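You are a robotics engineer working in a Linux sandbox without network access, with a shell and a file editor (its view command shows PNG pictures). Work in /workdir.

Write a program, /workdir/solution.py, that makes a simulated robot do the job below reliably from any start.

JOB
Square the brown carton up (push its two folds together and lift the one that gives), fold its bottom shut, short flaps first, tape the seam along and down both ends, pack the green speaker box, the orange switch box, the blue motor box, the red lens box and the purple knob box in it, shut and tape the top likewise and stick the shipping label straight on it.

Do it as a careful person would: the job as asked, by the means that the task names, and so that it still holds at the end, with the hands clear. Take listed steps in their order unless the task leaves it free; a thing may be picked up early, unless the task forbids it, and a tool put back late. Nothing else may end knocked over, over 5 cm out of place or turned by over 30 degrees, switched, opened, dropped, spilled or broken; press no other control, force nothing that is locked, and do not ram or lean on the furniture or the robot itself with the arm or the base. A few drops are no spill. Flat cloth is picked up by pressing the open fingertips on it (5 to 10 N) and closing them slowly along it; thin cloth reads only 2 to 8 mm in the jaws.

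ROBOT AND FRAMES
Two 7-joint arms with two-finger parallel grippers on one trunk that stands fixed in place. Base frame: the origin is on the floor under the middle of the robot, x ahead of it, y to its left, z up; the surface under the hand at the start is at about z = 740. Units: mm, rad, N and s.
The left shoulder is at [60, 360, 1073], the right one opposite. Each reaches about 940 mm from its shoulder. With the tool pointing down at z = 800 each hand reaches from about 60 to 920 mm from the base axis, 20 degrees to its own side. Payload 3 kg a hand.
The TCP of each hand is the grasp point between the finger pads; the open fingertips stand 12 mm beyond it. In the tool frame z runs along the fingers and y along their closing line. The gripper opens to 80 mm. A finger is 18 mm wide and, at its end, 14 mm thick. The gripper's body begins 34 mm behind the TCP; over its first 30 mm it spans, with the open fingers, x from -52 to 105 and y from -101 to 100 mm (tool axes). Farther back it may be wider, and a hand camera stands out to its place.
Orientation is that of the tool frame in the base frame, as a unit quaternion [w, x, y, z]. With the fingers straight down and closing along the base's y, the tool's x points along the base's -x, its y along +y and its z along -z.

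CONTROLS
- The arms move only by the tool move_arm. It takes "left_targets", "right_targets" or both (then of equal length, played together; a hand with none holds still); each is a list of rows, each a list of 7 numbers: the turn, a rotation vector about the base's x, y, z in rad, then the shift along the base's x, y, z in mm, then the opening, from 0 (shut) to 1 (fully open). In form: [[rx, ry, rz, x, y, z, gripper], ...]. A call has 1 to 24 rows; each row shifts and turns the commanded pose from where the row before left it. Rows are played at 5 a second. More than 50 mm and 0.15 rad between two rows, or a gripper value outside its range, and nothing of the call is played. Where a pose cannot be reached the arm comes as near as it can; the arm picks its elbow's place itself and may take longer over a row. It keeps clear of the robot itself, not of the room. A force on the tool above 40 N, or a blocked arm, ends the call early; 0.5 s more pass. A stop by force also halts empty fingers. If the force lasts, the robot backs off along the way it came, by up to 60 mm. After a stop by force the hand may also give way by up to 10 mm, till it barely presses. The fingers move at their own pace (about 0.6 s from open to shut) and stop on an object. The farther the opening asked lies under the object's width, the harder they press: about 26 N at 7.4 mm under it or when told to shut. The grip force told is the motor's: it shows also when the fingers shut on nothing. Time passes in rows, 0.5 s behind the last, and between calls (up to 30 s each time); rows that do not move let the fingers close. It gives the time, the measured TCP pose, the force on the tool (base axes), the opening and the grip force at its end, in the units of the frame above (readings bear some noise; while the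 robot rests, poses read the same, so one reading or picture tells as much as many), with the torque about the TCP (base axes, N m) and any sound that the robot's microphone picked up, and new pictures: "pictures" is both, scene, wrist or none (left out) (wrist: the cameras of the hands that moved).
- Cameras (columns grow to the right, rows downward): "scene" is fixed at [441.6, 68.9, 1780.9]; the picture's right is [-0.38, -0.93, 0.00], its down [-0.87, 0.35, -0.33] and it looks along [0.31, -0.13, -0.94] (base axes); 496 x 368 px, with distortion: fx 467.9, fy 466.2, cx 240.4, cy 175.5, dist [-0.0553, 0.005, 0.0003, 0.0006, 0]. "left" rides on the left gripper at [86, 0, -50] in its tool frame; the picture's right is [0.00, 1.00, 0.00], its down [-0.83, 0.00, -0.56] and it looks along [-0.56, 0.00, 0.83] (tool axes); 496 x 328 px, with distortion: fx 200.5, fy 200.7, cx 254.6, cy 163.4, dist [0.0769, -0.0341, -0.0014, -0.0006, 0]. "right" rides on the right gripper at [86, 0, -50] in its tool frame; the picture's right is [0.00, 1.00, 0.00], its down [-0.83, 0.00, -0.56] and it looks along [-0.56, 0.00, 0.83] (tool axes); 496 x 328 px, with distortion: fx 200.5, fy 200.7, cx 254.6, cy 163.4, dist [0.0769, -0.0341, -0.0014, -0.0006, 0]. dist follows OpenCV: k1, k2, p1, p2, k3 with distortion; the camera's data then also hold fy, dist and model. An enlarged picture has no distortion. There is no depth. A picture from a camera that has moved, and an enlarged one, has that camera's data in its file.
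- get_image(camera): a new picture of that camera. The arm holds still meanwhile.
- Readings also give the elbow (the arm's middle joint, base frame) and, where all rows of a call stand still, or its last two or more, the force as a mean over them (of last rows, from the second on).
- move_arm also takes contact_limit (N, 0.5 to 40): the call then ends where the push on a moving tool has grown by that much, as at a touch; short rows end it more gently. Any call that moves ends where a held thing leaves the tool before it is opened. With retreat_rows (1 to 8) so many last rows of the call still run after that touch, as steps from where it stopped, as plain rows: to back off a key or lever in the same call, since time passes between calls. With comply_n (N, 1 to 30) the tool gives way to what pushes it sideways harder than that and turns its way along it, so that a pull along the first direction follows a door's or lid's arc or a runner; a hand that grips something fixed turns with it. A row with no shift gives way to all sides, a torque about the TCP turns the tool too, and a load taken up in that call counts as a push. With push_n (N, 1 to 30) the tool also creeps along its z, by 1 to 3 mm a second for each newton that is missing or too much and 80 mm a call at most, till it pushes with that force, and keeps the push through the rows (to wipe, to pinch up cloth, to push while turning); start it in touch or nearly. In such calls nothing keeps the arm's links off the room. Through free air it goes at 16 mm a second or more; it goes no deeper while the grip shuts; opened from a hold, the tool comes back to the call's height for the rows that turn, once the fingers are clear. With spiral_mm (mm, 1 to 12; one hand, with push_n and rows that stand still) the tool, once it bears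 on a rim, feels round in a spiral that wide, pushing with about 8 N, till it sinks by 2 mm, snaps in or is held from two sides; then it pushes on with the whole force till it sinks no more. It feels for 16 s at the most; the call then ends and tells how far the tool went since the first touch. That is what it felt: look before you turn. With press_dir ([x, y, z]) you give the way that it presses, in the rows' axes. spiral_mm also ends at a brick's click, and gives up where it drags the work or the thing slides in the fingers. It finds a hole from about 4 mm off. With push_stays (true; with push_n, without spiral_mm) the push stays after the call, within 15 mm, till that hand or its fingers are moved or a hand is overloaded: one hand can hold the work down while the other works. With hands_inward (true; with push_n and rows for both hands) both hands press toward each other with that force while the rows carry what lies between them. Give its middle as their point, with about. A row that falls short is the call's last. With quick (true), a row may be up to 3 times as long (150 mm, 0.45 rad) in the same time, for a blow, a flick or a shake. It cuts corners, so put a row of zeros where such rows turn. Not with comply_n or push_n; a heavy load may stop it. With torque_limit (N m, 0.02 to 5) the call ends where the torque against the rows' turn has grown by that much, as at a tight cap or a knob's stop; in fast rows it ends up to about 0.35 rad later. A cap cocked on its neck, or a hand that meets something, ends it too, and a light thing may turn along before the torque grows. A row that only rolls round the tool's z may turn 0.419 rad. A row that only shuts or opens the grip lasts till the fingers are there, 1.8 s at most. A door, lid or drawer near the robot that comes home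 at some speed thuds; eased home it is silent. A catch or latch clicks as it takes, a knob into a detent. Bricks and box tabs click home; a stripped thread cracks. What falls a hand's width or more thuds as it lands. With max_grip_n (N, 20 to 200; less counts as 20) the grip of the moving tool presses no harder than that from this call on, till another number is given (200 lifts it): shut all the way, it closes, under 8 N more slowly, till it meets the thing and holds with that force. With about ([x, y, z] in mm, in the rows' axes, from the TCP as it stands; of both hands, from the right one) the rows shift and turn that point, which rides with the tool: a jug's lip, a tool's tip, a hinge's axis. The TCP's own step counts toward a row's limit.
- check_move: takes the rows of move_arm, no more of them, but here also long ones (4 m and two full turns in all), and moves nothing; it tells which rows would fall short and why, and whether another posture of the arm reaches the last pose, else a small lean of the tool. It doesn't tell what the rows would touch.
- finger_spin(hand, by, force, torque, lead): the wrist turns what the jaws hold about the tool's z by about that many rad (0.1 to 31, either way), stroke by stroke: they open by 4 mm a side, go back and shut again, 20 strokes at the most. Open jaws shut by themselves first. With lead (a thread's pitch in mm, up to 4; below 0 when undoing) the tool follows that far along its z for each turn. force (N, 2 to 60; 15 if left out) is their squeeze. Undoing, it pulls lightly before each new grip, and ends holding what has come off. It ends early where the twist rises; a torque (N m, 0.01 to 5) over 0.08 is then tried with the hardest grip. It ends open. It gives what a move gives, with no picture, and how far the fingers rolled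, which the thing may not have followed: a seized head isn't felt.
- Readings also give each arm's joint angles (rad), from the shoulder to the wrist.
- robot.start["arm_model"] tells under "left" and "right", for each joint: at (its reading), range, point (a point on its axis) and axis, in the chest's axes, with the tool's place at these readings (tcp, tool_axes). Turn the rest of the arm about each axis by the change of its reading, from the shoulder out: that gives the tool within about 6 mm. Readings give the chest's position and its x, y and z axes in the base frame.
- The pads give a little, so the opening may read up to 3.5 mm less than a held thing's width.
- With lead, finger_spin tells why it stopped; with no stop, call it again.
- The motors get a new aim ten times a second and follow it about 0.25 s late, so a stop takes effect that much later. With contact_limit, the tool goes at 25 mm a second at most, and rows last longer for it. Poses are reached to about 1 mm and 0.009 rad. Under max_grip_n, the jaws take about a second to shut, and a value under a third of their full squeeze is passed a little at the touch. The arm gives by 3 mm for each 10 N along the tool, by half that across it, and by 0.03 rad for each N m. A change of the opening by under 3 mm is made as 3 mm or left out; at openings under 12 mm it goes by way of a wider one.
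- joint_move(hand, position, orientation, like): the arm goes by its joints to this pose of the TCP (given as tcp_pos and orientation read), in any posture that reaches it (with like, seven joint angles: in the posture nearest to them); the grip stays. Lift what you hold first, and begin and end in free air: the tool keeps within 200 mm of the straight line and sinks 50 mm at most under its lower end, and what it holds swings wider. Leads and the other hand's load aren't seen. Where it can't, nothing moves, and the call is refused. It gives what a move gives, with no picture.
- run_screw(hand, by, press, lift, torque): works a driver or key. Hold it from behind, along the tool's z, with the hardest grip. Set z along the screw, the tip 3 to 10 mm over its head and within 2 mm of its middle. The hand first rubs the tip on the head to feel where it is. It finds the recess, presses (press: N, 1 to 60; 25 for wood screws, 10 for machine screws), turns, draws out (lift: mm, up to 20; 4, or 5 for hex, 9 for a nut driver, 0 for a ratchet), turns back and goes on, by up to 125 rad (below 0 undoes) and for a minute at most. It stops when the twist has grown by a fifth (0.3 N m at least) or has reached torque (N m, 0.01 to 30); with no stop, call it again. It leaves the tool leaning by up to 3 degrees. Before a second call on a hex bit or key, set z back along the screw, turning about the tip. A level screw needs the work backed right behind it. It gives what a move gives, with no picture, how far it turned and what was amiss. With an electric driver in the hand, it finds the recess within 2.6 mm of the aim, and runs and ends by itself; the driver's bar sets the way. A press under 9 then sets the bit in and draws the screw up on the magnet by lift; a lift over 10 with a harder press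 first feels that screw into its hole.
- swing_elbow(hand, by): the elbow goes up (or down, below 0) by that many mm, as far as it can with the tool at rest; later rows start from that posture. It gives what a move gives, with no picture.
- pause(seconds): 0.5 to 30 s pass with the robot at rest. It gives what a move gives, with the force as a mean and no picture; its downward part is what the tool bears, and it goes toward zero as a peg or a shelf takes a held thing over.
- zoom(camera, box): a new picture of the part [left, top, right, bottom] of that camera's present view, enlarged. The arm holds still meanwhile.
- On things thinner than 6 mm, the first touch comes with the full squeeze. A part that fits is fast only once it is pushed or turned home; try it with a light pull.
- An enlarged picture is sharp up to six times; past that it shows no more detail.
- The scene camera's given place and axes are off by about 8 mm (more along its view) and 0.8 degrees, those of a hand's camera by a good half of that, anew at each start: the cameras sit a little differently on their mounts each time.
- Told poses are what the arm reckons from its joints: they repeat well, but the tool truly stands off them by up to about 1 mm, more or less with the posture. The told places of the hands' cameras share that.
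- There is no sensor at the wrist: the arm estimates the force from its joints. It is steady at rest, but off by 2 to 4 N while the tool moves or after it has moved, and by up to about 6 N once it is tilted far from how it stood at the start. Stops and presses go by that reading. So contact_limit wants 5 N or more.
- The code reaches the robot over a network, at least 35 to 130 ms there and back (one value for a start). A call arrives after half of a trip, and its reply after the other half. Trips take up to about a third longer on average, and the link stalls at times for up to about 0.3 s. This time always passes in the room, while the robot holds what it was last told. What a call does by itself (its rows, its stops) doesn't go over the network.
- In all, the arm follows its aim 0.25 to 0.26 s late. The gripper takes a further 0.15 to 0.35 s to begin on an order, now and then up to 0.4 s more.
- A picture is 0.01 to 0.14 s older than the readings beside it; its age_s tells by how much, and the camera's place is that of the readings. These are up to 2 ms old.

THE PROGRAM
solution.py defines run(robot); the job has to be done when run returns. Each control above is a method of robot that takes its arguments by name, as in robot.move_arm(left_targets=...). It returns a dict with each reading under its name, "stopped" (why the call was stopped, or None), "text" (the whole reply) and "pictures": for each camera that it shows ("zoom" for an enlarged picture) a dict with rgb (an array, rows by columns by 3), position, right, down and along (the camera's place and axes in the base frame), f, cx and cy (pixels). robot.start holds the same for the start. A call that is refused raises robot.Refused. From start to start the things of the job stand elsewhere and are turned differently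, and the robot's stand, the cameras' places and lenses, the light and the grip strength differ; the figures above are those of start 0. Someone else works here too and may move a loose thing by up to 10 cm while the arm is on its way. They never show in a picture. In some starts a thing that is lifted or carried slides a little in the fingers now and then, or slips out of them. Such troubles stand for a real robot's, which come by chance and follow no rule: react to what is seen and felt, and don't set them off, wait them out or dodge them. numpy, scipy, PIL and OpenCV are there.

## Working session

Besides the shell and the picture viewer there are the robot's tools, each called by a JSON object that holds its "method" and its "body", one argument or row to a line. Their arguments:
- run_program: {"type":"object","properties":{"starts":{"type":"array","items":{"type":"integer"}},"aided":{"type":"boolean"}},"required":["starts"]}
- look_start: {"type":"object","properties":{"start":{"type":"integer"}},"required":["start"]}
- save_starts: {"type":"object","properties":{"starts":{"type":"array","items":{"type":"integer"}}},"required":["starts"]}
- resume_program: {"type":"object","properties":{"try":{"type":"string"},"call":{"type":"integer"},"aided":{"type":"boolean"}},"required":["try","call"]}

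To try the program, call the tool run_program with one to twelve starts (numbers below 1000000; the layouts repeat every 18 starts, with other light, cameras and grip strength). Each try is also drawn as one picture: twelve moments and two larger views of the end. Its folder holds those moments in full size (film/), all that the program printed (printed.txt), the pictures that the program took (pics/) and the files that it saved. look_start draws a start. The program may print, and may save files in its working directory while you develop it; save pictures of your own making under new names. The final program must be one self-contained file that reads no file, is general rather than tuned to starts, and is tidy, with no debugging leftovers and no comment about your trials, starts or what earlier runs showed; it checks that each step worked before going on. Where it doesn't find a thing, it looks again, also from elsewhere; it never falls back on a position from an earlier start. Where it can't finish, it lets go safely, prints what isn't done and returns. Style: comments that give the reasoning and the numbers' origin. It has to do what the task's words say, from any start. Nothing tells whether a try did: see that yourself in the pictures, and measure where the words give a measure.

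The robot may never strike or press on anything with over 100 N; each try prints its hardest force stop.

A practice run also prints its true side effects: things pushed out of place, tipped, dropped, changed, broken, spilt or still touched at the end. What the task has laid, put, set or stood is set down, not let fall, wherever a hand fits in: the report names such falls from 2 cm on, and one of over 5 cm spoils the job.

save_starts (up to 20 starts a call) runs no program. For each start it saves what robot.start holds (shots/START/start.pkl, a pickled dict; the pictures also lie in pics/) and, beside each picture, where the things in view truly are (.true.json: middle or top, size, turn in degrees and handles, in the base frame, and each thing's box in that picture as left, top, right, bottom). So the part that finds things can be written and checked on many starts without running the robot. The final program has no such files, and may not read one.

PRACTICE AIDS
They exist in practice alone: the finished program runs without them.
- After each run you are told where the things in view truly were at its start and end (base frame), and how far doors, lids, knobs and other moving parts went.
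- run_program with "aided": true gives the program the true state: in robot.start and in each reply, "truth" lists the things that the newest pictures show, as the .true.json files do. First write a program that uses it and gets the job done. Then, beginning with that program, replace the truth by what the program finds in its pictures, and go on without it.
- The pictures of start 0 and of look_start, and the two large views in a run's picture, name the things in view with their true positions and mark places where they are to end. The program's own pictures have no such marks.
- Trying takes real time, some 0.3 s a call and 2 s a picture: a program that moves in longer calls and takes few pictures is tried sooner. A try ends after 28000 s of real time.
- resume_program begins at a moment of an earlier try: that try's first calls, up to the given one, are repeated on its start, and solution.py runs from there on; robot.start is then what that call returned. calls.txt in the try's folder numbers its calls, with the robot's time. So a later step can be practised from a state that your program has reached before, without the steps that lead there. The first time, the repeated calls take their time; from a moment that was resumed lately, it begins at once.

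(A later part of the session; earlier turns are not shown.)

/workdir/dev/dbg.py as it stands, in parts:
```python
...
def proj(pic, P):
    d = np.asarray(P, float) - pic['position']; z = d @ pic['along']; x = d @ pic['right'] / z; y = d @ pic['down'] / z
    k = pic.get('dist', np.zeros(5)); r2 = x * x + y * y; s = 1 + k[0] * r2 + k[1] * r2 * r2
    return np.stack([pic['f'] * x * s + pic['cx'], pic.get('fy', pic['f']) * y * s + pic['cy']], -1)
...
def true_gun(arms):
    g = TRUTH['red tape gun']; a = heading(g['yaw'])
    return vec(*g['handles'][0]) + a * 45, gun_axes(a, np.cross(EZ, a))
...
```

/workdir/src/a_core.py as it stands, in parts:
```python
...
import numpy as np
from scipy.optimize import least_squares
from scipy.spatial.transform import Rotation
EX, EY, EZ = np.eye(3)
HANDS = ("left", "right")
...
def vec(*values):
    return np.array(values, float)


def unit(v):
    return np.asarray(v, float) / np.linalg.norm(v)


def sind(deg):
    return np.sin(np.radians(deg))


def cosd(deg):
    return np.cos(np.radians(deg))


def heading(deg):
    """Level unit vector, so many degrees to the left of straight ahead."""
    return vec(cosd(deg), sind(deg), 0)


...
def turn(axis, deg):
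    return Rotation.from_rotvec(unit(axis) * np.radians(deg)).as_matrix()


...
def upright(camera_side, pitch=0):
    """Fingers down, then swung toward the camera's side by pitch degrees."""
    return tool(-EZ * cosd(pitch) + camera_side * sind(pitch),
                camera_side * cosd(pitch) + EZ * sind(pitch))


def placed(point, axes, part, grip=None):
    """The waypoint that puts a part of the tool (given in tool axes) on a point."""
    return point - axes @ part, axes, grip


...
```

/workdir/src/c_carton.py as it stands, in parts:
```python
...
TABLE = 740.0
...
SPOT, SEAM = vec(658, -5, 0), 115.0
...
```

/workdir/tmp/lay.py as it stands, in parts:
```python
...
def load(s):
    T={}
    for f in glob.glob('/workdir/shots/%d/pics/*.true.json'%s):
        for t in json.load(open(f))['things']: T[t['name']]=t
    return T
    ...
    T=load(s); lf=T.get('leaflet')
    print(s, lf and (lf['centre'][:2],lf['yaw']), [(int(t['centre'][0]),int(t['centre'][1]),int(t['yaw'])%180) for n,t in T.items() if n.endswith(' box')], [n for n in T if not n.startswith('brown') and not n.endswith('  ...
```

View /workdir/tmp/m.png

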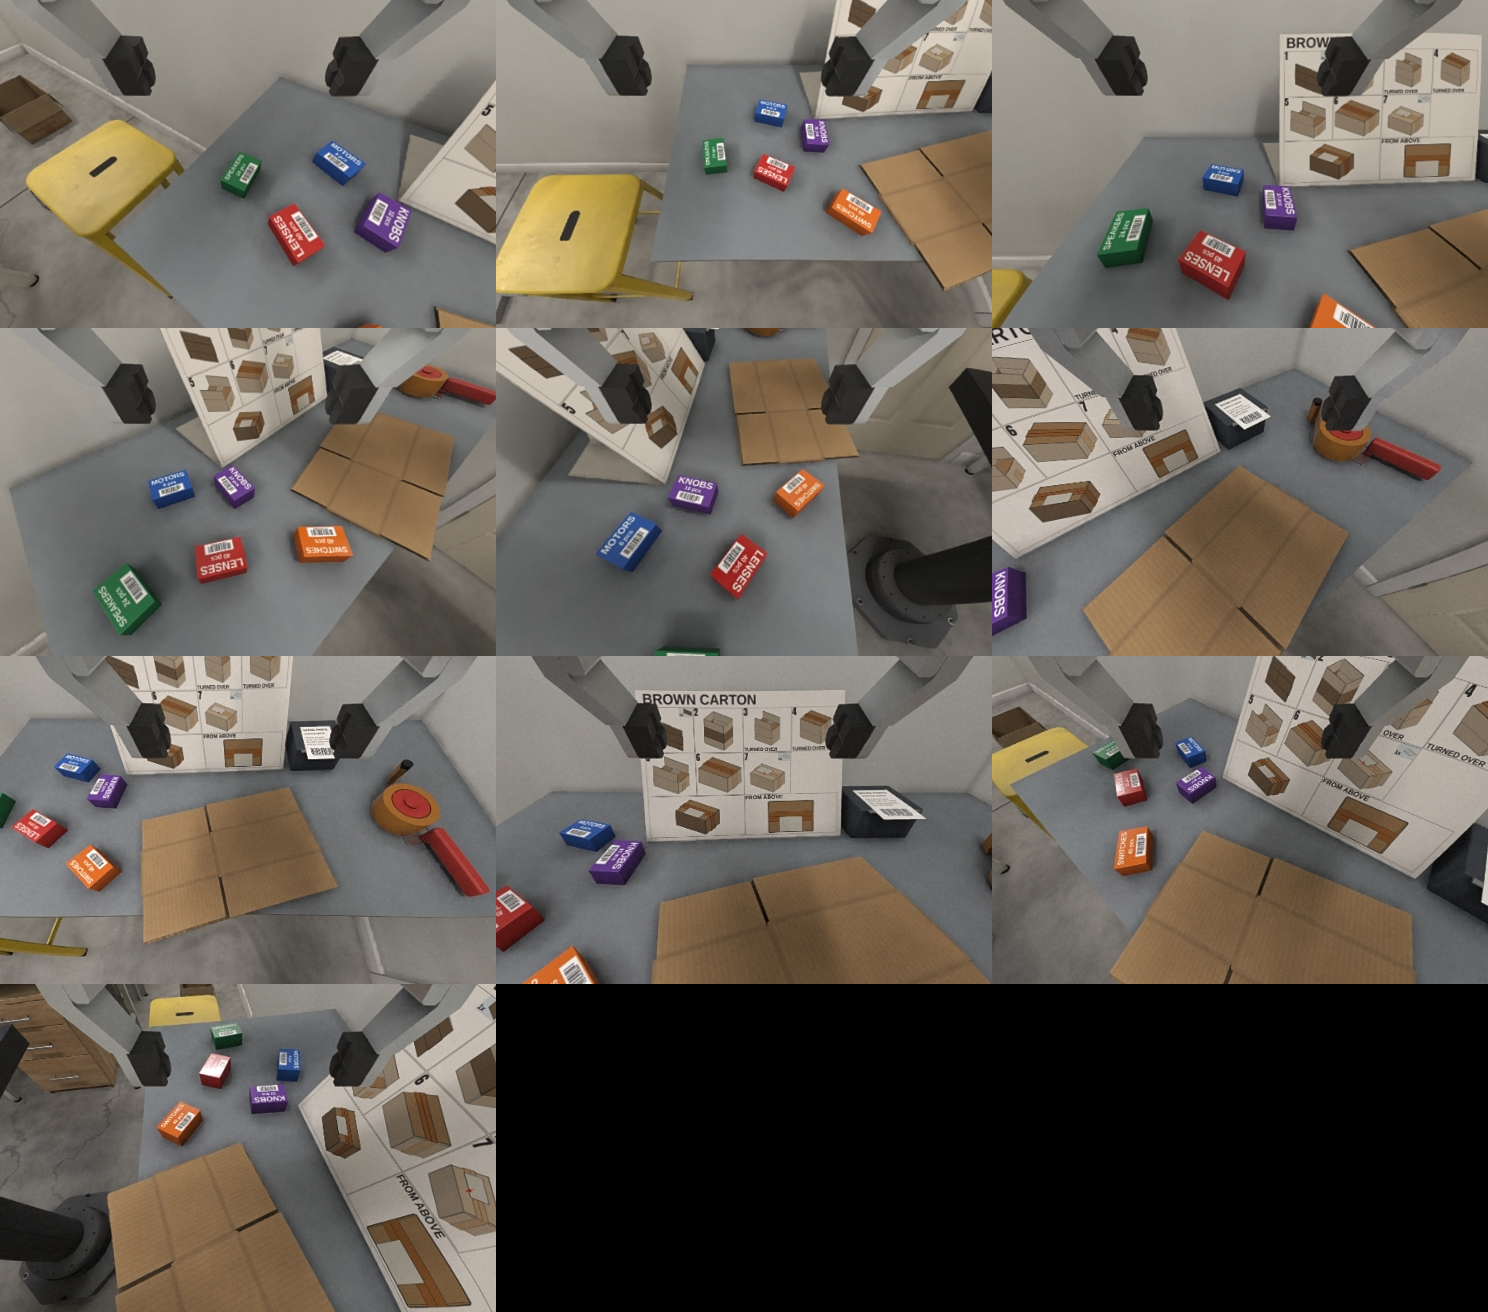

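```bash
cd /workdir; cat > tmp/ortho.py <<'EOF'
import pickle,numpy as np,cv2
def proj(pic,P):
    d=P-pic['position']; z=d@pic['along']; x=d@pic['right']/z; y=d@pic['down']/z
    k=pic.get('dist',np.zeros(5)); r2=x*x+y*y; s=1+k[0]*r2+k[1]*r2*r2
    u=np.stack([pic['f']*x*s+pic['cx'],pic.get('fy',pic['f'])*y*s+pic['cy']],-1); u[(r2>2.6)|(z<0)]=-99
    return u
X,Y=np.meshgrid(np.arange(1150,430,-3.),np.arange(720,-760,-3.),indexing='ij'); P=np.stack([X,Y,X*0+740],-1)
out=[]
for s in range(12):
    S=pickle.load(open('runs/056_start%d/shots.pkl'%s,'rb')); im=np.zeros(X.shape+(3,),np.uint8)
    for k in (0,1,2,3):
        sh=S[k]; pic=sh['pic']; u=proj(pic,P).astype(np.float32); w=cv2.remap(pic['rgb'],u[...,0],u[...,1],1)
        ok=(u[...,0]>0)&(u[...,0]<495)&(u[...,1]>0)&((u[...,1]<225)|((k<2)&(u[...,1]<327)))&((Y>-20) if sh['hand']=='left' else (Y<=-20))
        im[ok]=w[ok]
    for y in range(-700,701,100): cv2.line(im,(int((720-y)/3),0),(int((720-y)/3),5 if y else 240),(255,255,0))
    for x in range(500,1101,100): cv2.line(im,(0,int((1150-x)/3)),(6,int((1150-x)/3)),(255,255,0))
    cv2.putText(im,str(s),(10,20),0,.6,(255,255,0),2); out.append(im)
    T=S[-1]['truth']; print(s,[(T[n]['centre'][:2],T[n]['yaw']) if n in T else None for n in('leaflet',)],'gun',(T['red tape gun']['handles'][0][:2],T['red tape gun']['yaw']) if 'red tape gun' in T else None, [n for n in T if not n.startswith('brown') and not n.endswith(' box') and n not in('shipping label','leaflet','label feeder','red tape gun')])
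print(T['leaflet'])
cv2.imwrite('tmp/m.png',np.vstack([np.hstack(out[i:i+3]) for i in range(0,12,3)])[:,:,::-1])
EOF
python3 tmp/ortho.py
```

```text
0 [([1006.0, -157.0], -87.0)] gun None []
1 [None] gun ([585.0, -489.0], 10.0) []
2 [None] gun ([599.0, -586.0], 16.0) []
3 [([956.0, -36.0], -88.0)] gun ([620.0, -506.0], -2.0) []
4 [([949.0, 28.0], -93.0)] gun ([639.0, -501.0], 2.0) []
5 [([953.0, -36.0], -85.0)] gun None []
6 [None] gun ([639.0, -514.0], 8.0) []
7 [([955.0, -3.0], -85.0)] gun ([687.0, -487.0], -6.0) []
8 [None] gun ([593.0, -553.0], 10.0) []
9 [None] gun ([634.0, -538.0], 10.0) []
10 [([963.0, -96.0], -93.0)] gun None []
11 [([974.0, -5.0], -91.0)] gun ([588.0, -514.0], 11.0) []
{'name': 'leaflet', 'centre': [974.0, -5.0, 873.0], 'size': [420.0, 193.0, 265.0], 'yaw': -91.0, 'tilt': 0, 'foot_top_z': [740.0, 1005.0]}
```

View /workdir/tmp/m.png

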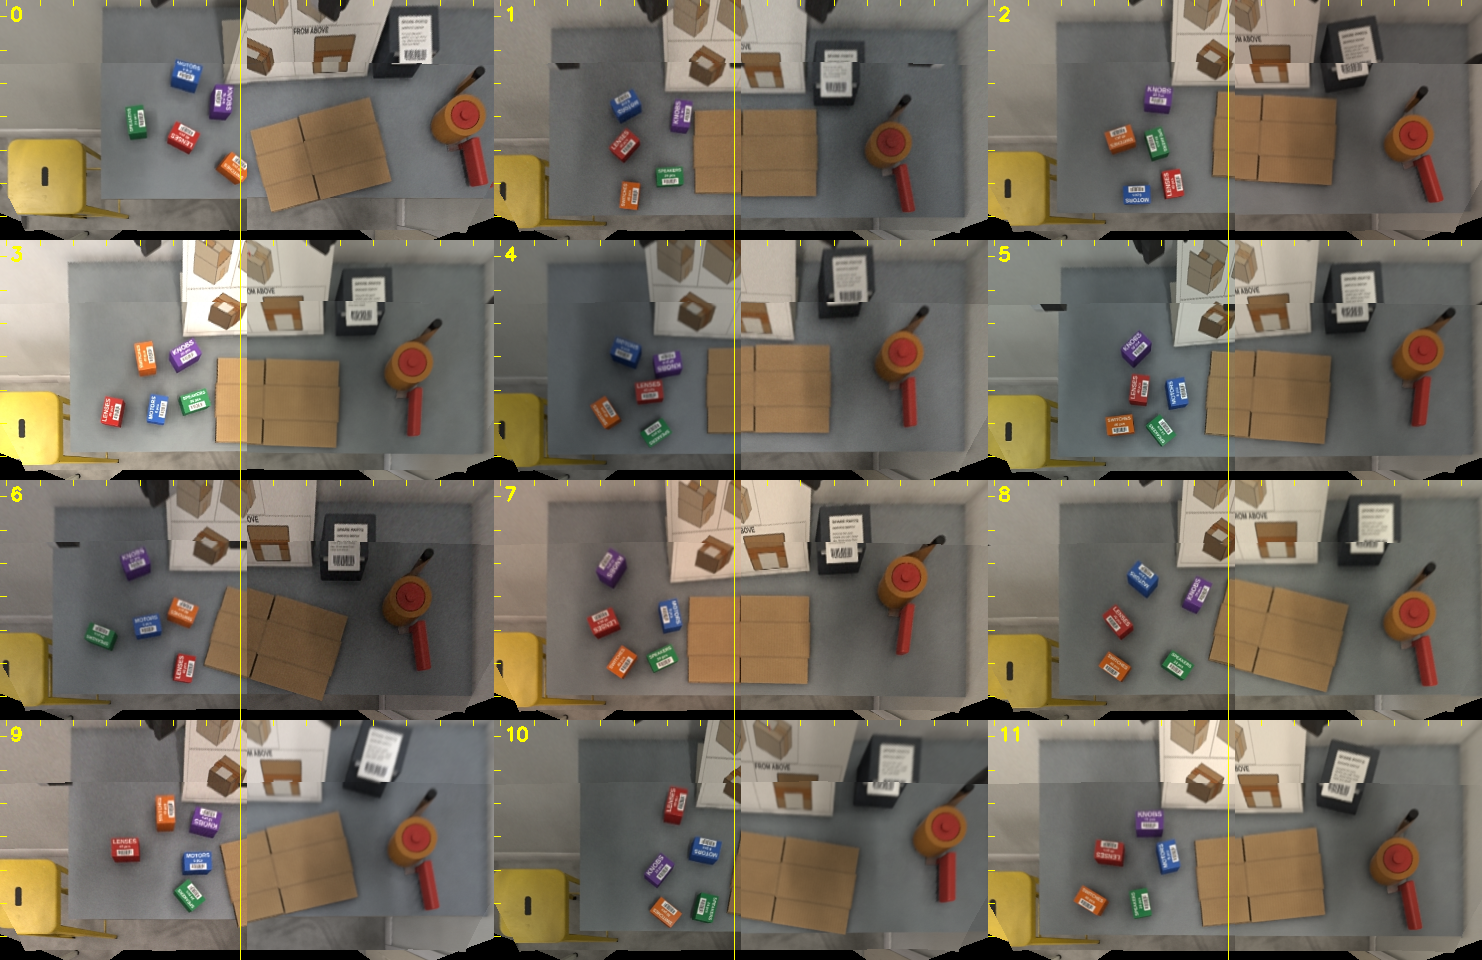

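```bash
cd /workdir
cat > src/b_eyes.py <<'EOF'

# ---------------------------------------------------------------- seeing

CAMERA, CAMERA_LEAN = vec(86, 0, -50), 34.2   # a hand camera's place on the tool, and its lean to the fingers


def looking(target, bearing, tilt, distance):
    """The waypoint from which a hand's camera faces a bearing and sees a point, tilt degrees off plumb."""
    sight = heading(bearing) * sind(tilt) - EZ * cosd(tilt)
    return placed(target - sight * distance, upright(-heading(bearing), CAMERA_LEAN - tilt), CAMERA, 1.0)


class View:
    """One picture of a hand's camera, freed of distortion."""

    def __init__(self, hand, picture):
        self.hand = hand
        self.lens = np.array([[picture["f"], 0, picture["cx"]], [0, picture["fy"], picture["cy"]], [0, 0, 1]])
        self.rgb = cv2.undistort(np.asarray(picture["rgb"]), self.lens, vec(*picture["dist"]))
        self.told = vec(*picture["position"]), np.column_stack([picture[k] for k in ("right", "down", "along")])
        self.place, self.axes = self.told
        # Known pixels: inside the picture and clear of the open fingers in its lowest third.
        self.known = cv2.erode(self.rgb.any(axis=2).astype(np.uint8), np.ones((5, 5)), borderValue=0) > 0
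        for side in (1, -1):
            finger = vec((68, 64), (112, 64), (215, 175), (110, 175), (68, 110)) * (side, 1) + self.lens[:2, 2]
            self.known &= cv2.fillPoly(np.zeros(self.known.shape), [finger.astype(np.int32)], 1) == 0

    def mount(self, error):
        """Allow for how the camera sits on its mount: a shift and a turn, in its own axes."""
        place, axes = self.told
        self.place, self.axes = place + axes @ error[:3], axes @ Rotation.from_rotvec(error[3:]).as_matrix()
        return self

    def project(self, points):
        seen = (points - self.place) @ self.axes @ self.lens.T
        return seen[..., :2] / np.maximum(seen[..., 2:], 1)

    def rays(self, pixels):
        return np.c_[pixels, np.ones(len(pixels))] @ np.linalg.inv(self.lens).T @ self.axes.T

    def on_level(self, pixels, z):
        rays = self.rays(pixels)
        return self.place + rays * (z - self.place[2]) / np.minimum(rays[:, 2:], -0.05)


def calibrate(views):
    """How both cameras sit on their mounts. Two rays to one spot of the room must meet."""
    sift, spots = cv2.SIFT_create(contrastThreshold=0.02), []
    for view in views:
        keys, looks = sift.detectAndCompute(cv2.cvtColor(view.rgb, cv2.COLOR_RGB2GRAY), view.known.astype(np.uint8))
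        spots.append((vec(*[key.pt for key in keys]), looks))
    pairs = []
    for i, j in itertools.combinations(range(len(views)), 2):
        same = np.array([(a.queryIdx, a.trainIdx) for a, b in cv2.BFMatcher().knnMatch(spots[i][1], spots[j][1], k=2)
                         if a.distance < 0.75 * b.distance])
        if len(same) > 5:
            pairs.append((views[i], views[j], spots[i][0][same[:, 0]], spots[j][0][same[:, 1]]))
    # The mounts are good to about 3 mm and 0.3 degrees on each axis: that is the unit of the unknowns.
    spread = np.repeat([3, np.radians(0.3)], 3)

    def misses(errors):
        for view in views:
            view.mount(errors.reshape(2, 6)[HANDS.index(view.hand)] * spread)
        pixels = []
        for one, other, here, there in pairs:
            a, b, base = one.rays(here), other.rays(there), unit(other.place - one.place)
            slope = np.hypot(np.linalg.norm(np.cross(base, a), axis=1), np.linalg.norm(np.cross(base, b), axis=1))
            pixels.append(np.cross(a, b) @ base / slope * one.lens[0, 0])
        return np.concatenate(pixels)

    errors = np.zeros(12)
    for scale in (2, 1, 0.4):
        weights = 1 / (1 + (misses(errors) / scale) ** 2)
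        errors = least_squares(lambda e: np.r_[misses(e) * weights / scale / 2, e], errors).x
    misses(errors)
    return dict(zip(HANDS, errors.reshape(2, 6) * spread))
EOF
sed -i '1i import itertools\n' src/a_core.py
cat > tmp/v.py <<'EOF'
import pickle,sys,time,numpy as np,cv2
for f in ('a_core','b_eyes','c_find'):
    try: exec(open('/workdir/src/%s.py'%f).read())
    except FileNotFoundError: pass
np.set_printoptions(precision=1,suppress=True,linewidth=200)
def shots(run): return pickle.load(open('/workdir/runs/%s/shots.pkl'%run,'rb'))
def sheet(ims,cols,name='/workdir/tmp/m.png',sc=1):
    ims=[np.dstack([i]*3) if i.ndim==2 else i for i in ims]; ims=ims+[np.zeros_like(ims[0])]*(-len(ims)%cols)
    M=np.vstack([np.hstack(ims[i:i+cols]) for i in range(0,len(ims),cols)]).astype(np.uint8)
    cv2.imwrite(name,cv2.resize(M,None,fx=sc,fy=sc,interpolation=cv2.INTER_AREA)[:,:,::-1])
EOF
cat > tmp/v1.py <<'EOF'
exec(open('/workdir/tmp/v.py').read())
for s in range(12):
    S=shots('056_start%d'%s); V=[View(x['hand'],x['pic']) for x in S]; t=time.time()
    E=calibrate(V); t=time.time()-t
    E2=calibrate([v for k,v in enumerate(V) if k//2 in (1,2,3)])
    f=lambda e:np.r_[e[:3],np.degrees(e[3:])*10]
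    print(s,'%.1f'%t,f(E['left']),f(E['right']),'| d',f(E2['left']-E['left']),f(E2['right']-E['right']))
    if s==0: sheet([v.rgb*v.known[...,None]//2+v.rgb//2 for v in V[:2]],2)
EOF
python3 tmp/v1.py
```

```text
0 1.3 [ 0.5  1.1  5.3 -1.  -3.2 -1.3] [ 3.9  2.1  0.5  0.4  0.  -2.3] | d [-0.4 -0.6 -1.3 -0.   0.7  0.3] [-1.2 -1.1 -0.5 -0.4 -0.8  1.1]
1 1.2 [ 3.   1.2 -3.7 -4.6 -0.3  2.1] [ 2.3  3.7  2.9 -5.   0.1  1.5] | d [-0.8 -0.8 -0.   0.   0.8 -0.4] [-0.6  0.2 -0.8  1.5 -0.  -0.1]
2 1.3 [-1.1 -2.9 -1.3  0.7 -0.3  1.6] [-2.6 -1.8 -2.4 -2.8 -3.3  1.1] | d [ 0.1  0.4  0.2  0.3 -0.2  0.1] [0.7 0.5 0.5 0.3 0.1 0.1]
3 1.2 [-1.8 -2.2 -4.5  2.  -0.   3.7] [-2.7  0.9 -3.7  1.   1.3 -3.9] | d [ 0.5 -0.7  1.4 -1.   0.1 -0.5] [ 0.8 -0.6  0.5 -0.9 -0.4  0.1]
4 1.1 [ 0.3 -0.4 -0.4 -1.1  1.7  3.4] [ 2.4 -2.8 -0.5  2.7  1.8  1.4] | d [ 0.5  0.3  0.4  0.1 -0.2 -0.8] [ 0.9  0.   0.4 -0.7 -0.3 -0.6]
5 1.1 [ 1.4  3.7  0.3 -4.9 -0.   0.6] [-1.5  0.7  6.1 -1.  -3.5  2.5] | d [ 0.5  0.5 -0.7  1.9 -0.2 -0.3] [ 0.7  0.  -0.6  0.7  0.8 -0.6]
6 1.2 [-0.9  2.2 -4.1 -1.5 -2.4 -2.2] [ 3.4 -1.7  4.4  0.   1.2 -2.9] | d [-0.2  0.2  0.5  0.   0.3  0.3] [-1.3 -0.2 -0.6  0.3  0.1  0.3]
7 1.2 [ 1.7  0.2  4.  -2.1  1.9  0.1] [-1.   2.6  3.9 -0.2  3.5 -0.4] | d [ 0.2  0.5 -0.1  1.2  0.3  0. ] [ 1.3 -0.9 -0.8 -0.4 -1.   0.8]
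8 1.1 [ 2.9  1.2 -2.6 -1.2  0.1  0.8] [ 2.  -1.   7.3  0.5  1.5  2.4] | d [-0.3  0.1 -0.7  0.1 -0.8 -0.4] [-0.6 -0.1 -1.8  0.  -0.7 -0.8]
9 1.5 [-0.2  3.   3.8 -1.9  0.1 -1. ] [ 0.6 -1.9  1.1  1.8  0.8  2.6] | d [ 0.3 -0.  -1.2  0.6  0.4 -0.8] [ 0.8  0.6  0.4 -0.   0.4 -1.1]
10 1.2 [-1.9 -3.5 -3.5  4.   1.7 -1.3] [-3.9 -2.4 -0.1  1.  -2.5  1.4] | d [-0.8  0.7  1.1 -0.7 -0.5  0. ] [ 1.1  0.5  0.3 -0.6  0.  -0.2]
11 1.2 [-0.7  0.8  6.8  2.8  1.1 -2.2] [ 2.3  2.2  2.9 -1.2  5.1  3.9] | d [-0.1 -1.5 -0.7 -0.9  0.9 -0.1] [-0.4 -0.9 -0.5 -0.1 -0.9  0.1]
```

View /workdir/tmp/m.png

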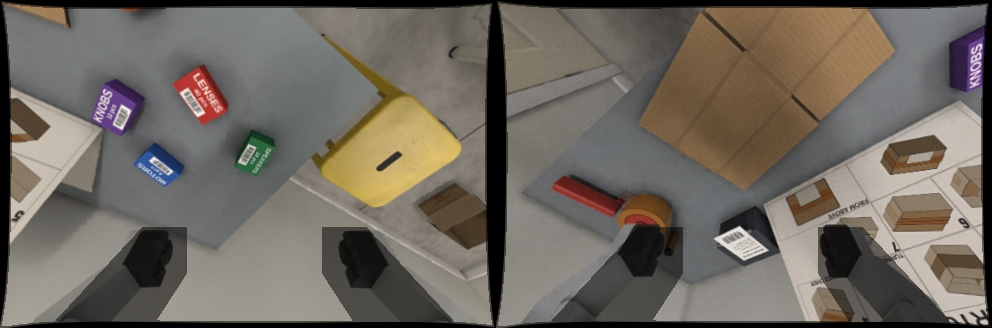

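```bash
cd /workdir; cat > tmp/v2.py <<'EOF'
exec(open('/workdir/tmp/v.py').read())
import collections
D=collections.defaultdict(list); CAL={}
for s in range(12):
    S=shots('056_start%d'%s); V=[View(x['hand'],x['pic']) for x in S]; CAL[s]=calibrate(V); T=S[-1]['truth']
    for v in V:
        pts={}
        for n,t in T.items():
            a=heading(t.get('yaw',0)); b=np.cross(EZ,a); c=vec(*t.get('centre',(0,0,0)))
            if n.endswith(' box'): pts[n]=[c+EZ*17+a*i*33+b*j*20 for i in(-1,1) for j in (-1,0,1)]+[c+a*i*37.5 for i in (-1,1) if (v.place-c)@a*i>60]+[c+b*i*25 for i in (-1,1) if (v.place-c)@b*i>60]
            if n=='brown carton': pts[n]=[c+EZ*8+a*i+b*j for i in (-80,100,220) for j in (-90,0,90)]; pts['table']=[vec(600,330,740)+EX*400,vec(850,-180,740),c-a*130]
            if n=='shipping label': pts[n]=[c+a*i*34+b*j*30 for i in(-1,1) for j in (-1,0,1)]; pts['feeder']=[c+b*75]
            if n=='red tape gun': h=vec(*t['handles'][0]); pts['handle']=[h+EZ*10,h-a*30+EZ*10]; pts['hub']=[h+a*135+b*25+EZ*28+a*15]; pts['roll']=[h+a*135+b*25+EZ*25+b*48]
        for n,P in pts.items():
            for u in np.round(v.project(np.array(P))).astype(int):
                if 0<=u[0]<496 and 0<=u[1]<328 and v.known[u[1],u[0]]: D[n].append(v.rgb[u[1],u[0]])
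pickle.dump(CAL,open('/workdir/tmp/cal.pkl','wb'))
for n,c in D.items():
    c=np.array(c); h=cv2.cvtColor(c[None],cv2.COLOR_RGB2HSV_FULL)[0].astype(float); H=(h[:,0]*360/256+60)%360-60
    q=lambda x:np.percentile(x,(2,10,50,90,98)).round().astype(int)
    print(n.ljust(18),len(c),'H',q(H),'S',q(h[:,1]/2.55),'V',q(h[:,2]))
print(T['red tape gun'],T['shipping label'],T['red lens box'])
EOF
python3 tmp/v2.py
```

```text
table              312 H [  0  25  88 205 226] S [ 1  2  4 14 49] V [ 62  75 102 124 156]
green speaker box  466 H [ 91 120 136 142 146] S [ 9 16 49 62 68] V [ 39  49 110 172 224]
blue motor box     643 H [218 218 221 224 228] S [13 29 59 69 73] V [ 47  71 124 170 211]
red lens box       531 H [ 0  1  3  6 10] S [22 37 67 78 80] V [ 60  76 142 190 232]
purple knob box    736 H [263 267 274 281 288] S [14 26 47 55 59] V [ 44  59 103 142 174]
brown carton       787 H [28 30 32 34 35] S [42 44 47 51 55] V [ 91 104 134 162 195]
shipping label     414 H [24 28 39 56 93] S [ 1  3  9 15 20] V [106 144 192 227 239]
feeder             88 H [ -5  17 120 219 278] S [ 1  2  5 11 14] V [ 41  49  57  77 107]
orange switch box  445 H [17 18 21 22 25] S [34 47 75 85 88] V [ 64  91 165 216 247]
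handle             66 H [1 3 4 6 6] S [59 60 65 72 74] V [100 106 135 159 170]
hub                37 H [-5  3  4  6  9] S [ 7 65 70 74 75] V [100 119 141 156 168]
roll               43 H [22 24 28 31 31] S [61 64 69 74 77] V [ 91 103 126 153 182]
{'name': 'red tape gun', 'centre': [677.0, -480.0, 769.0], 'size': [307.0, 125.0, 58.0], 'yaw': 11.0, 'tilt': 0, 'foot_top_z': [740.0, 798.0], 'handles': [[588.0, -514.0, 769.0]]} {'name': 'shipping label', 'centre': [904.0, -318.0, 815.0], 'size': [76.0, 114.0, 0.0], 'yaw': -104.0, 'tilt': 0, 'foot_top_z': [814.0, 816.0]} {'name': 'red lens box', 'centre': [740.0, 351.0, 757.0], 'size': [75.0, 50.0, 34.0], 'yaw': 83.0, 'tilt': 0, 'foot_top_z': [740.0, 774.0]}
```

```bash
cd /workdir; cat >> src/b_eyes.py <<'EOF'


# Hue (degrees, from and to) and saturation (percent, from and to) of each colour.
COLOURS = {"green": (95, 165, 30, 100), "orange": (12, 26, 58, 100), "blue": (205, 242, 38, 100),
           "red": (-18, 11, 42, 100), "purple": (252, 305, 28, 100), "brown": (20, 42, 32, 100)}


def coloured(view, colour):
    hue, saturation, value = np.moveaxis(cv2.cvtColor(cv2.GaussianBlur(view.rgb, (3, 3), 0.7).astype(np.float32),
                                                      cv2.COLOR_RGB2HSV), 2, 0)
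    first, last, least, most = COLOURS[colour]
    return ((hue - first) % 360 < last - first) & (least < saturation * 100) & (saturation * 100 <= most) & (value > 22)


def blobs(mask, smallest=25):
    closed = cv2.morphologyEx(mask.astype(np.uint8), cv2.MORPH_CLOSE, np.ones((3, 3)))
    found = cv2.findContours(closed, cv2.RETR_EXTERNAL, cv2.CHAIN_APPROX_NONE)[0]
    return [blob for blob in found if cv2.contourArea(blob) >= smallest]


def filled(view, shapes):
    mask = np.zeros(view.known.shape, np.uint8)
    for shape in shapes:
        cv2.fillPoly(mask, [shape], 1)
    return mask


def depth_map(mask):
    """For each pixel, how far inside the mask it lies; below zero outside."""
    inside, outside = (cv2.distanceTransform(m, cv2.DIST_L2, cv2.DIST_MASK_PRECISE) for m in (mask, 1 - mask))
    return np.clip(inside - outside + 0.5 - mask, -60, 60)


def sample(image, pixels):
    return map_coordinates(image, [pixels[..., 1], pixels[..., 0]], order=1, mode="nearest")


def outline(view, parts):
    """Points on the outline of a thing made of convex parts, as weights on the parts' corners."""
    pixels = view.project(np.vstack(parts))
    corner, weights, hulls, first = np.eye(len(pixels)), [], [], 0
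    for part in parts:
        hull = first + cv2.convexHull(pixels[first:first + len(part)].astype(np.float32), returnPoints=False)[:, 0]
        hulls.append(np.round(pixels[hull]).astype(np.int32))
        for a, b in zip(hull, np.roll(hull, 1)):
            count = int(min(np.linalg.norm(pixels[a] - pixels[b]), 400) / 3) + 1
            weights += [corner[a] * t + corner[b] * (1 - t) for t in (np.arange(count) + 0.5) / count]
        first += len(part)
    weights = np.array(weights)
    at = view.project(weights @ np.vstack(parts))
    return weights[(sample(depth_map(filled(view, hulls)), at) < 1.6) & (sample(view.known * 1.0, at) > 0.99)]


def fit(views, masks, shape, guess, scales=(6, 2, 1)):
    """Lay the outline of shape(numbers) on the edge of the masks.
    Gives the numbers, and the share of the outline that lies within 2 pixels of an edge."""
    maps, numbers = [depth_map(mask) for mask in masks], np.r_[guess, 0.0]
    for scale in scales:
        outlines = [outline(view, shape(numbers[:-1])) for view in views]
        if sum(map(len, outlines)) < 15:
            return guess, 0.0

        def misses(trial):
            # The last number takes up the blur, which makes a mask a little too fat or too thin.
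            corners = np.vstack(shape(trial[:-1]))
            off = [sample(m, view.project(w @ corners)) - np.tanh(trial[-1]) for view, m, w in zip(views, maps, outlines)]
            return np.concatenate(off + [(trial - np.r_[guess, 0]) * 0.01])

        found = least_squares(misses, numbers, loss="cauchy", f_scale=scale, max_nfev=25)
        numbers = found.x
    return numbers[:-1], float(np.mean(abs(found.fun[:-len(numbers)]) < 2))


def block(xs, ys, zs):
    return vec(*itertools.product(xs, ys, zs))


def posed(parts, x, y, yaw):
    return [part @ turn(EZ, yaw).T + (x, y, 0) for part in parts]
EOF
sed -i 's/^from scipy.optimize/from scipy.ndimage import map_coordinates\nfrom scipy.optimize/' src/a_core.py
cat > tmp/v3.py <<'EOF'
exec(open('/workdir/tmp/v.py').read())
CAL=pickle.load(open('/workdir/tmp/cal.pkl','rb')); TABLE=740
R=[]; ims=[]
for s in range(12):
    S=shots('056_start%d'%s); V=[View(x['hand'],x['pic']).mount(CAL[s][x['hand']]) for x in S]; T=S[-1]['truth']; line=''
    for n,t in T.items():
        if n.endswith(' box'):
            col=n.split()[0]; c=vec(*t['centre']); out=[]
            for v in (V[0],V[2],V[6]):
                u=v.project(c); B=[b for b in blobs(coloured(v,col)) if np.linalg.norm(b.mean(0)[0]-u)<25]
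                if not B: continue
                m=filled(v,[cv2.convexHull(np.vstack(B))])
                sh=lambda p:posed([block((-37.5,37.5),(-25,25),(740,774))],*p)
                p,q=fit([v],[m],sh,vec(c[0]+5,c[1]-5,t['yaw']+10)); R.append(np.r_[p-(c[0],c[1],t['yaw']),q])
                if q<.9 or np.abs(R[-1][:3]).max()>4: line+=' %s%s'%(col,R[-1])
    t=T['brown carton']; c=vec(*t['centre']); vs=[V[3],V[7],V[9]]
    sh=lambda p:posed([block((-113+p[3],263),(-126.5,126.5),(740,749))],*p[:3])
    ms=[filled(v,blobs(coloured(v,'brown'))) for v in vs]
    p,q=fit(vs,ms,sh,vec(c[0]+5,c[1]-5,t['yaw']+3,0)); print(s,'flat',p-(c[0],c[1],t['yaw'],0),'%.2f'%q,line)
    if s in (0,4,6,9): ims+=[v.rgb*(.4+.6*m[...,None]) for v,m in zip(vs,ms)]
R=np.array(R); print(len(R),np.median(R,0),np.percentile(abs(R),(50,90),0)); sheet(ims,3,sc=.8)
EOF
time python3 tmp/v3.py
```

```text
0 flat [0.9 1.4 0.5 6.9] 0.97  purple[-0.9  2.2  6.   1. ]
1 flat [-1.7  3.8 -0.1 11.5] 0.89  green[ 0.3 -0.5  0.5  0.9] purple[-0.9  0.6  8.6  0.8]
2 flat [-0.5  2.5  0.7 10. ] 0.97  red[ 2.2  2.3 -0.9  0.6]
3 flat [ 1.9  4.3  0.3 13.7] 0.95  blue[ 1.2 -1.2  9.   0.7] blue[ 1.  -0.4  9.1  0.8] blue[ 3.5 -0.2 -0.4  0.7] red[ 0.8 -2.  11.4  0.8]
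4 flat [ 1.6  4.9  0.7 11.6] 0.97 
5 flat [-1.3  5.5  0.1 12.5] 0.98 
6 flat [ 3.1  5.6 -0.1 13.9] 0.94  red[0.8 1.1 9.8 0.8] red[ 5.2 -0.1  9.   0.5] purple[-4.1 -0.5  3.   1. ]
7 flat [ 3.1  4.1  0.  13.1] 0.92  blue[0.1 2.  2.1 0.9] blue[-0.2  1.5  0.4  0.8]
8 flat [0.3 2.  0.5 9.4] 0.94  green[ 2.1 -4.8  0.   0.7]
9 flat [ 0.5  3.4  0.  10.9] 0.97  green[ 0.4  1.  -0.   0.7] green[1.  0.9 0.3 0.8]
10 flat [1.1 2.5 0.9 7.6] 0.93  orange[2.2 2.9 0.8 0.8]
11 flat [ 0.1  0.3  0.  10.9] 0.94 
164 [-0.2 -0.4  0.3  1. ] [[0.9 0.8 0.4 1. ]
 [2.3 2.  1.4 1. ]]
real	0m6.529s
user	0m7.476s
sys	0m0.623s
```

View /workdir/tmp/m.png

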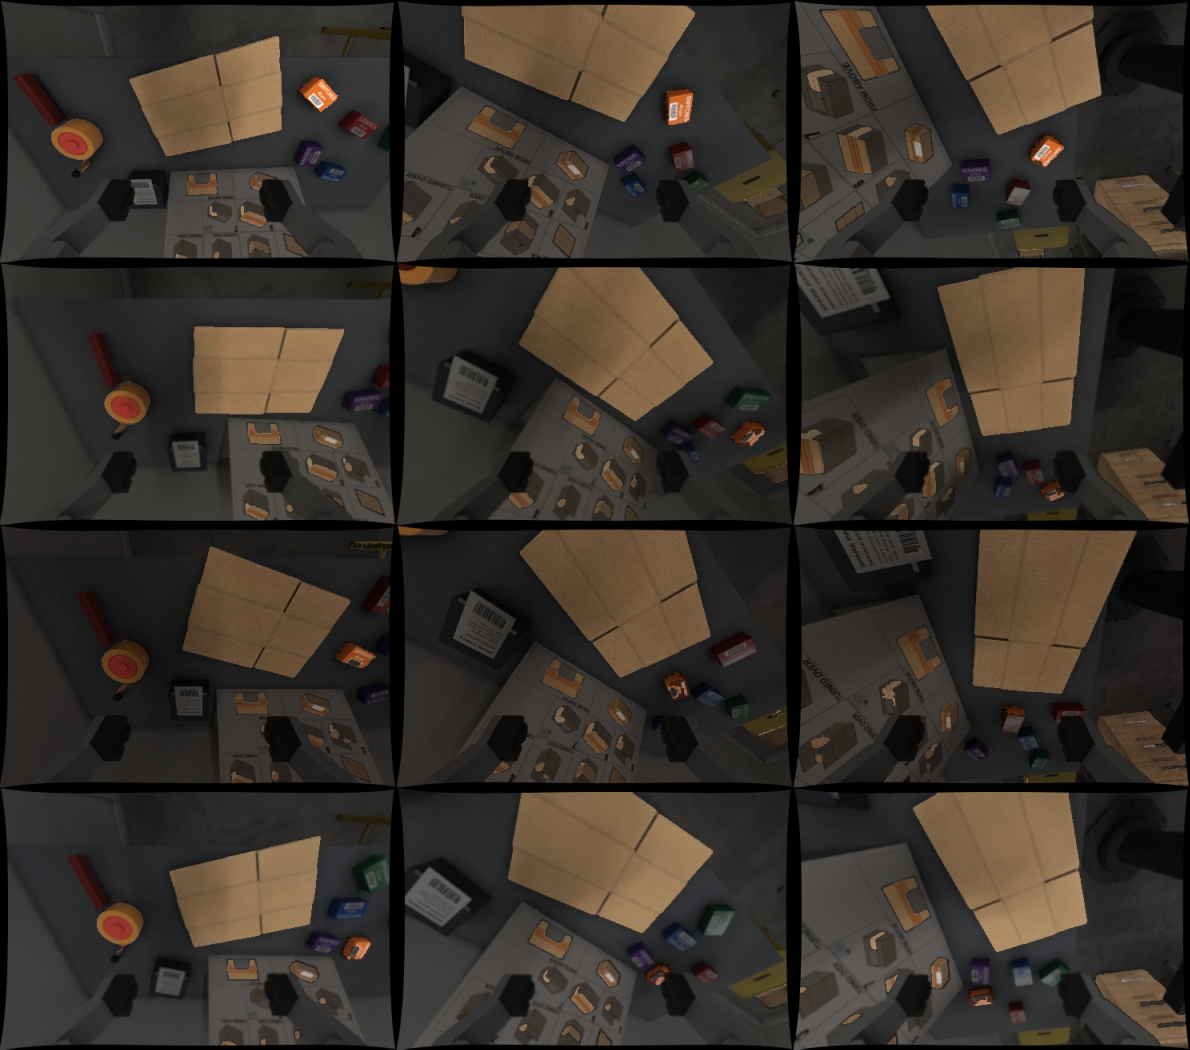

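```bash
cd /workdir; sed -i 's/return np.clip(inside - outside + 0.5 - mask, -60, 60)/return np.clip(inside.astype(float) - outside + 0.5 - mask, -60, 60)/' src/b_eyes.py
cat > tmp/v3.py <<'EOF'
exec(open('/workdir/tmp/v.py').read())
CAL=pickle.load(open('/workdir/tmp/cal.pkl','rb')); TABLE=740
R=[]; ims=[]
def disc(x,y,r,zs): return vec(*[(x+r*cosd(a),y+r*sind(a),z) for a in range(0,360,20) for z in zs])
for s in range(12):
    S=shots('056_start%d'%s); V=[View(x['hand'],x['pic']).mount(CAL[s][x['hand']]) for x in S]; T=S[-1]['truth']; line=''
    for n,t in T.items():
        if n.endswith(' box'):
            col=n.split()[0]; c=vec(*t['centre']); out=[]
            for v in (V[0],V[2],V[6]):
                u=v.project(c); B=[b for b in blobs(coloured(v,col)) if np.linalg.norm(b.mean(0)[0]-u)<25]
                if not B: continue
                m=filled(v,[cv2.convexHull(np.vstack(B))])
                sh=lambda p:posed([block((-37.5,37.5),(-25,25),(740,774))],*p)
                p,q=fit([v],[m],sh,vec(c[0]+5,c[1]-5,t['yaw']+20)); R.append(np.r_[p-(c[0],c[1],t['yaw']),q])
                if np.abs(R[-1][:3]).max()>4: line+=' %s%s'%(col,R[-1])
    t=T['brown carton']; c=vec(*t['centre']); vs=[V[3],V[7],V[9],V[6],V[8]]
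    sh=lambda p:posed([block((-107,107),(-126.5,126.5),(740,744)),block((-107,257),(-121,121),(744,747)),block((43,257),(-126.5,126.5),(749,752.5))],*p[:3])
    ms=[filled(v,blobs(coloured(v,'brown'))) for v in vs]
    p,q=fit(vs,ms,sh,vec(c[0]+5,c[1]-5,t['yaw']+3)); line='flat %s %.2f'%(p-(c[0],c[1],t['yaw']),q)+line
    if 'red tape gun' in T:
        t=T['red tape gun']; h=t['handles'][0]; vs=[V[1],V[3],V[7]]; ms=[filled(v,blobs(coloured(v,'red'))) for v in vs]
        sh=lambda p:posed([block((p[0],p[1]),(-p[2],p[2]),(769-p[3],769+p[3])),disc(p[4],p[5],p[6],(p[7],))],h[0],h[1],t['yaw'])
        p,q=fit(vs,ms,sh,vec(-60,65,11,20,132,25,38,796)); line+=' gun %s %.2f'%(p,q)
    print(s,line)
R=np.array(R); print(len(R),np.median(R,0),np.percentile(abs(R),(50,90),0))
EOF
time python3 tmp/v3.py; cat dev/e10.py | head -20
```

```text
0 flat [ 0.3  0.  -0.1] 0.96 purple[-1.   2.2  5.9  1. ]
1 flat [-1.  -0.5 -0. ] 0.87 gun [-59.7  66.1   7.6  14.6 127.5  25.7  33.5 791.8] 0.99
2 flat [-0.6 -0.2  0.3] 0.94 red[ 17.6  18.3 -81.7   0.2] gun [-56.9  68.7   7.1  16.4 129.1  28.8  33.1 795.4] 0.99
3 flat [ 1.7 -0.5  0.3] 0.93 gun [-56.5  69.    7.7  15.3 132.4  22.6  33.2 791.3] 0.99
4 flat [1.5 0.6 0.5] 0.93 gun [-54.5  70.7   8.4  13.7 129.2  30.9  32.2 796.3] 0.98
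5 flat [-1.7  1.3 -0. ] 0.94
6 flat [1.5 1.  0. ] 0.94 red[4.8 2.4 0.2 0.7] purple[-4.1 -0.4  2.9  1. ] gun [-59.2  67.7   8.3  14.6 129.2  25.3  33.7 792.8] 0.99
7 flat [ 1.1 -0.9  0.4] 0.87 gun [-61.3  69.4   8.8  19.6 131.9  21.1  37.3 791.4] 0.99
8 flat [-0.9 -2.2  0.4] 0.95 green[ 2.  -4.8 -0.7  0.7] gun [-58.7  72.3   8.3  24.4 131.   22.8  36.9 796.5] 0.79
9 flat [ 0.9  0.5 -0.4] 0.90 gun [-57.1  67.1   9.   12.7 128.6  26.2  32.8 792.7] 0.98
10 flat [0.4 0.8 0.5] 0.98
11 flat [ 0.6 -2.5 -0.2] 0.91 gun [-61.5  68.7   8.1  20.1 128.6  21.3  36.8 792.3] 0.98
164 [-0.2 -0.4  0.2  1. ] [[1.  0.8 0.5 1. ]
 [2.3 1.8 1.2 1. ]]
def run(robot):
    b=Bot(robot)
    u=-EY; w=EX; c=vec(700,-80,740)
    def show(tag):
        T=b.truth
        print(tag,b.force('right'),angles(b),b.last['stopped'])
    L=lambda a,z: c+u*a+EZ*z
    KR=vec(0,14,12); RR=rot(w,10)@frame(-EZ,-w)
    def P(ph,d):
        r=np.radians(ph); return (L(110+(150-d)*np.cos(r),4.5+(150-d)*np.sin(r))-RR@KR,RR)
    b.note(robot.get_image(camera='scene'))
    for top in (135,150,160):
        b.go(right=[P(x,1) for x in np.arange(100,top+1,5)],pictures='scene'); show(top)
        for a in range(top-15,70,-15):
            b.go(right=[P(x,-1) for x in (a+10,a+5,a)]); show(a)
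        b.go(right=[P(a,-6),P(a,-15),P(a,-15),P(a,-15)],pictures='scene'); show('off')
        b.note(robot.pause(seconds=10)); show('10 s')
        b.go(right=[P(70,-15),P(70,1),P(80,1),P(90,1)])
real	0m8.200s
user	0m9.095s
sys	0m0.824s
```

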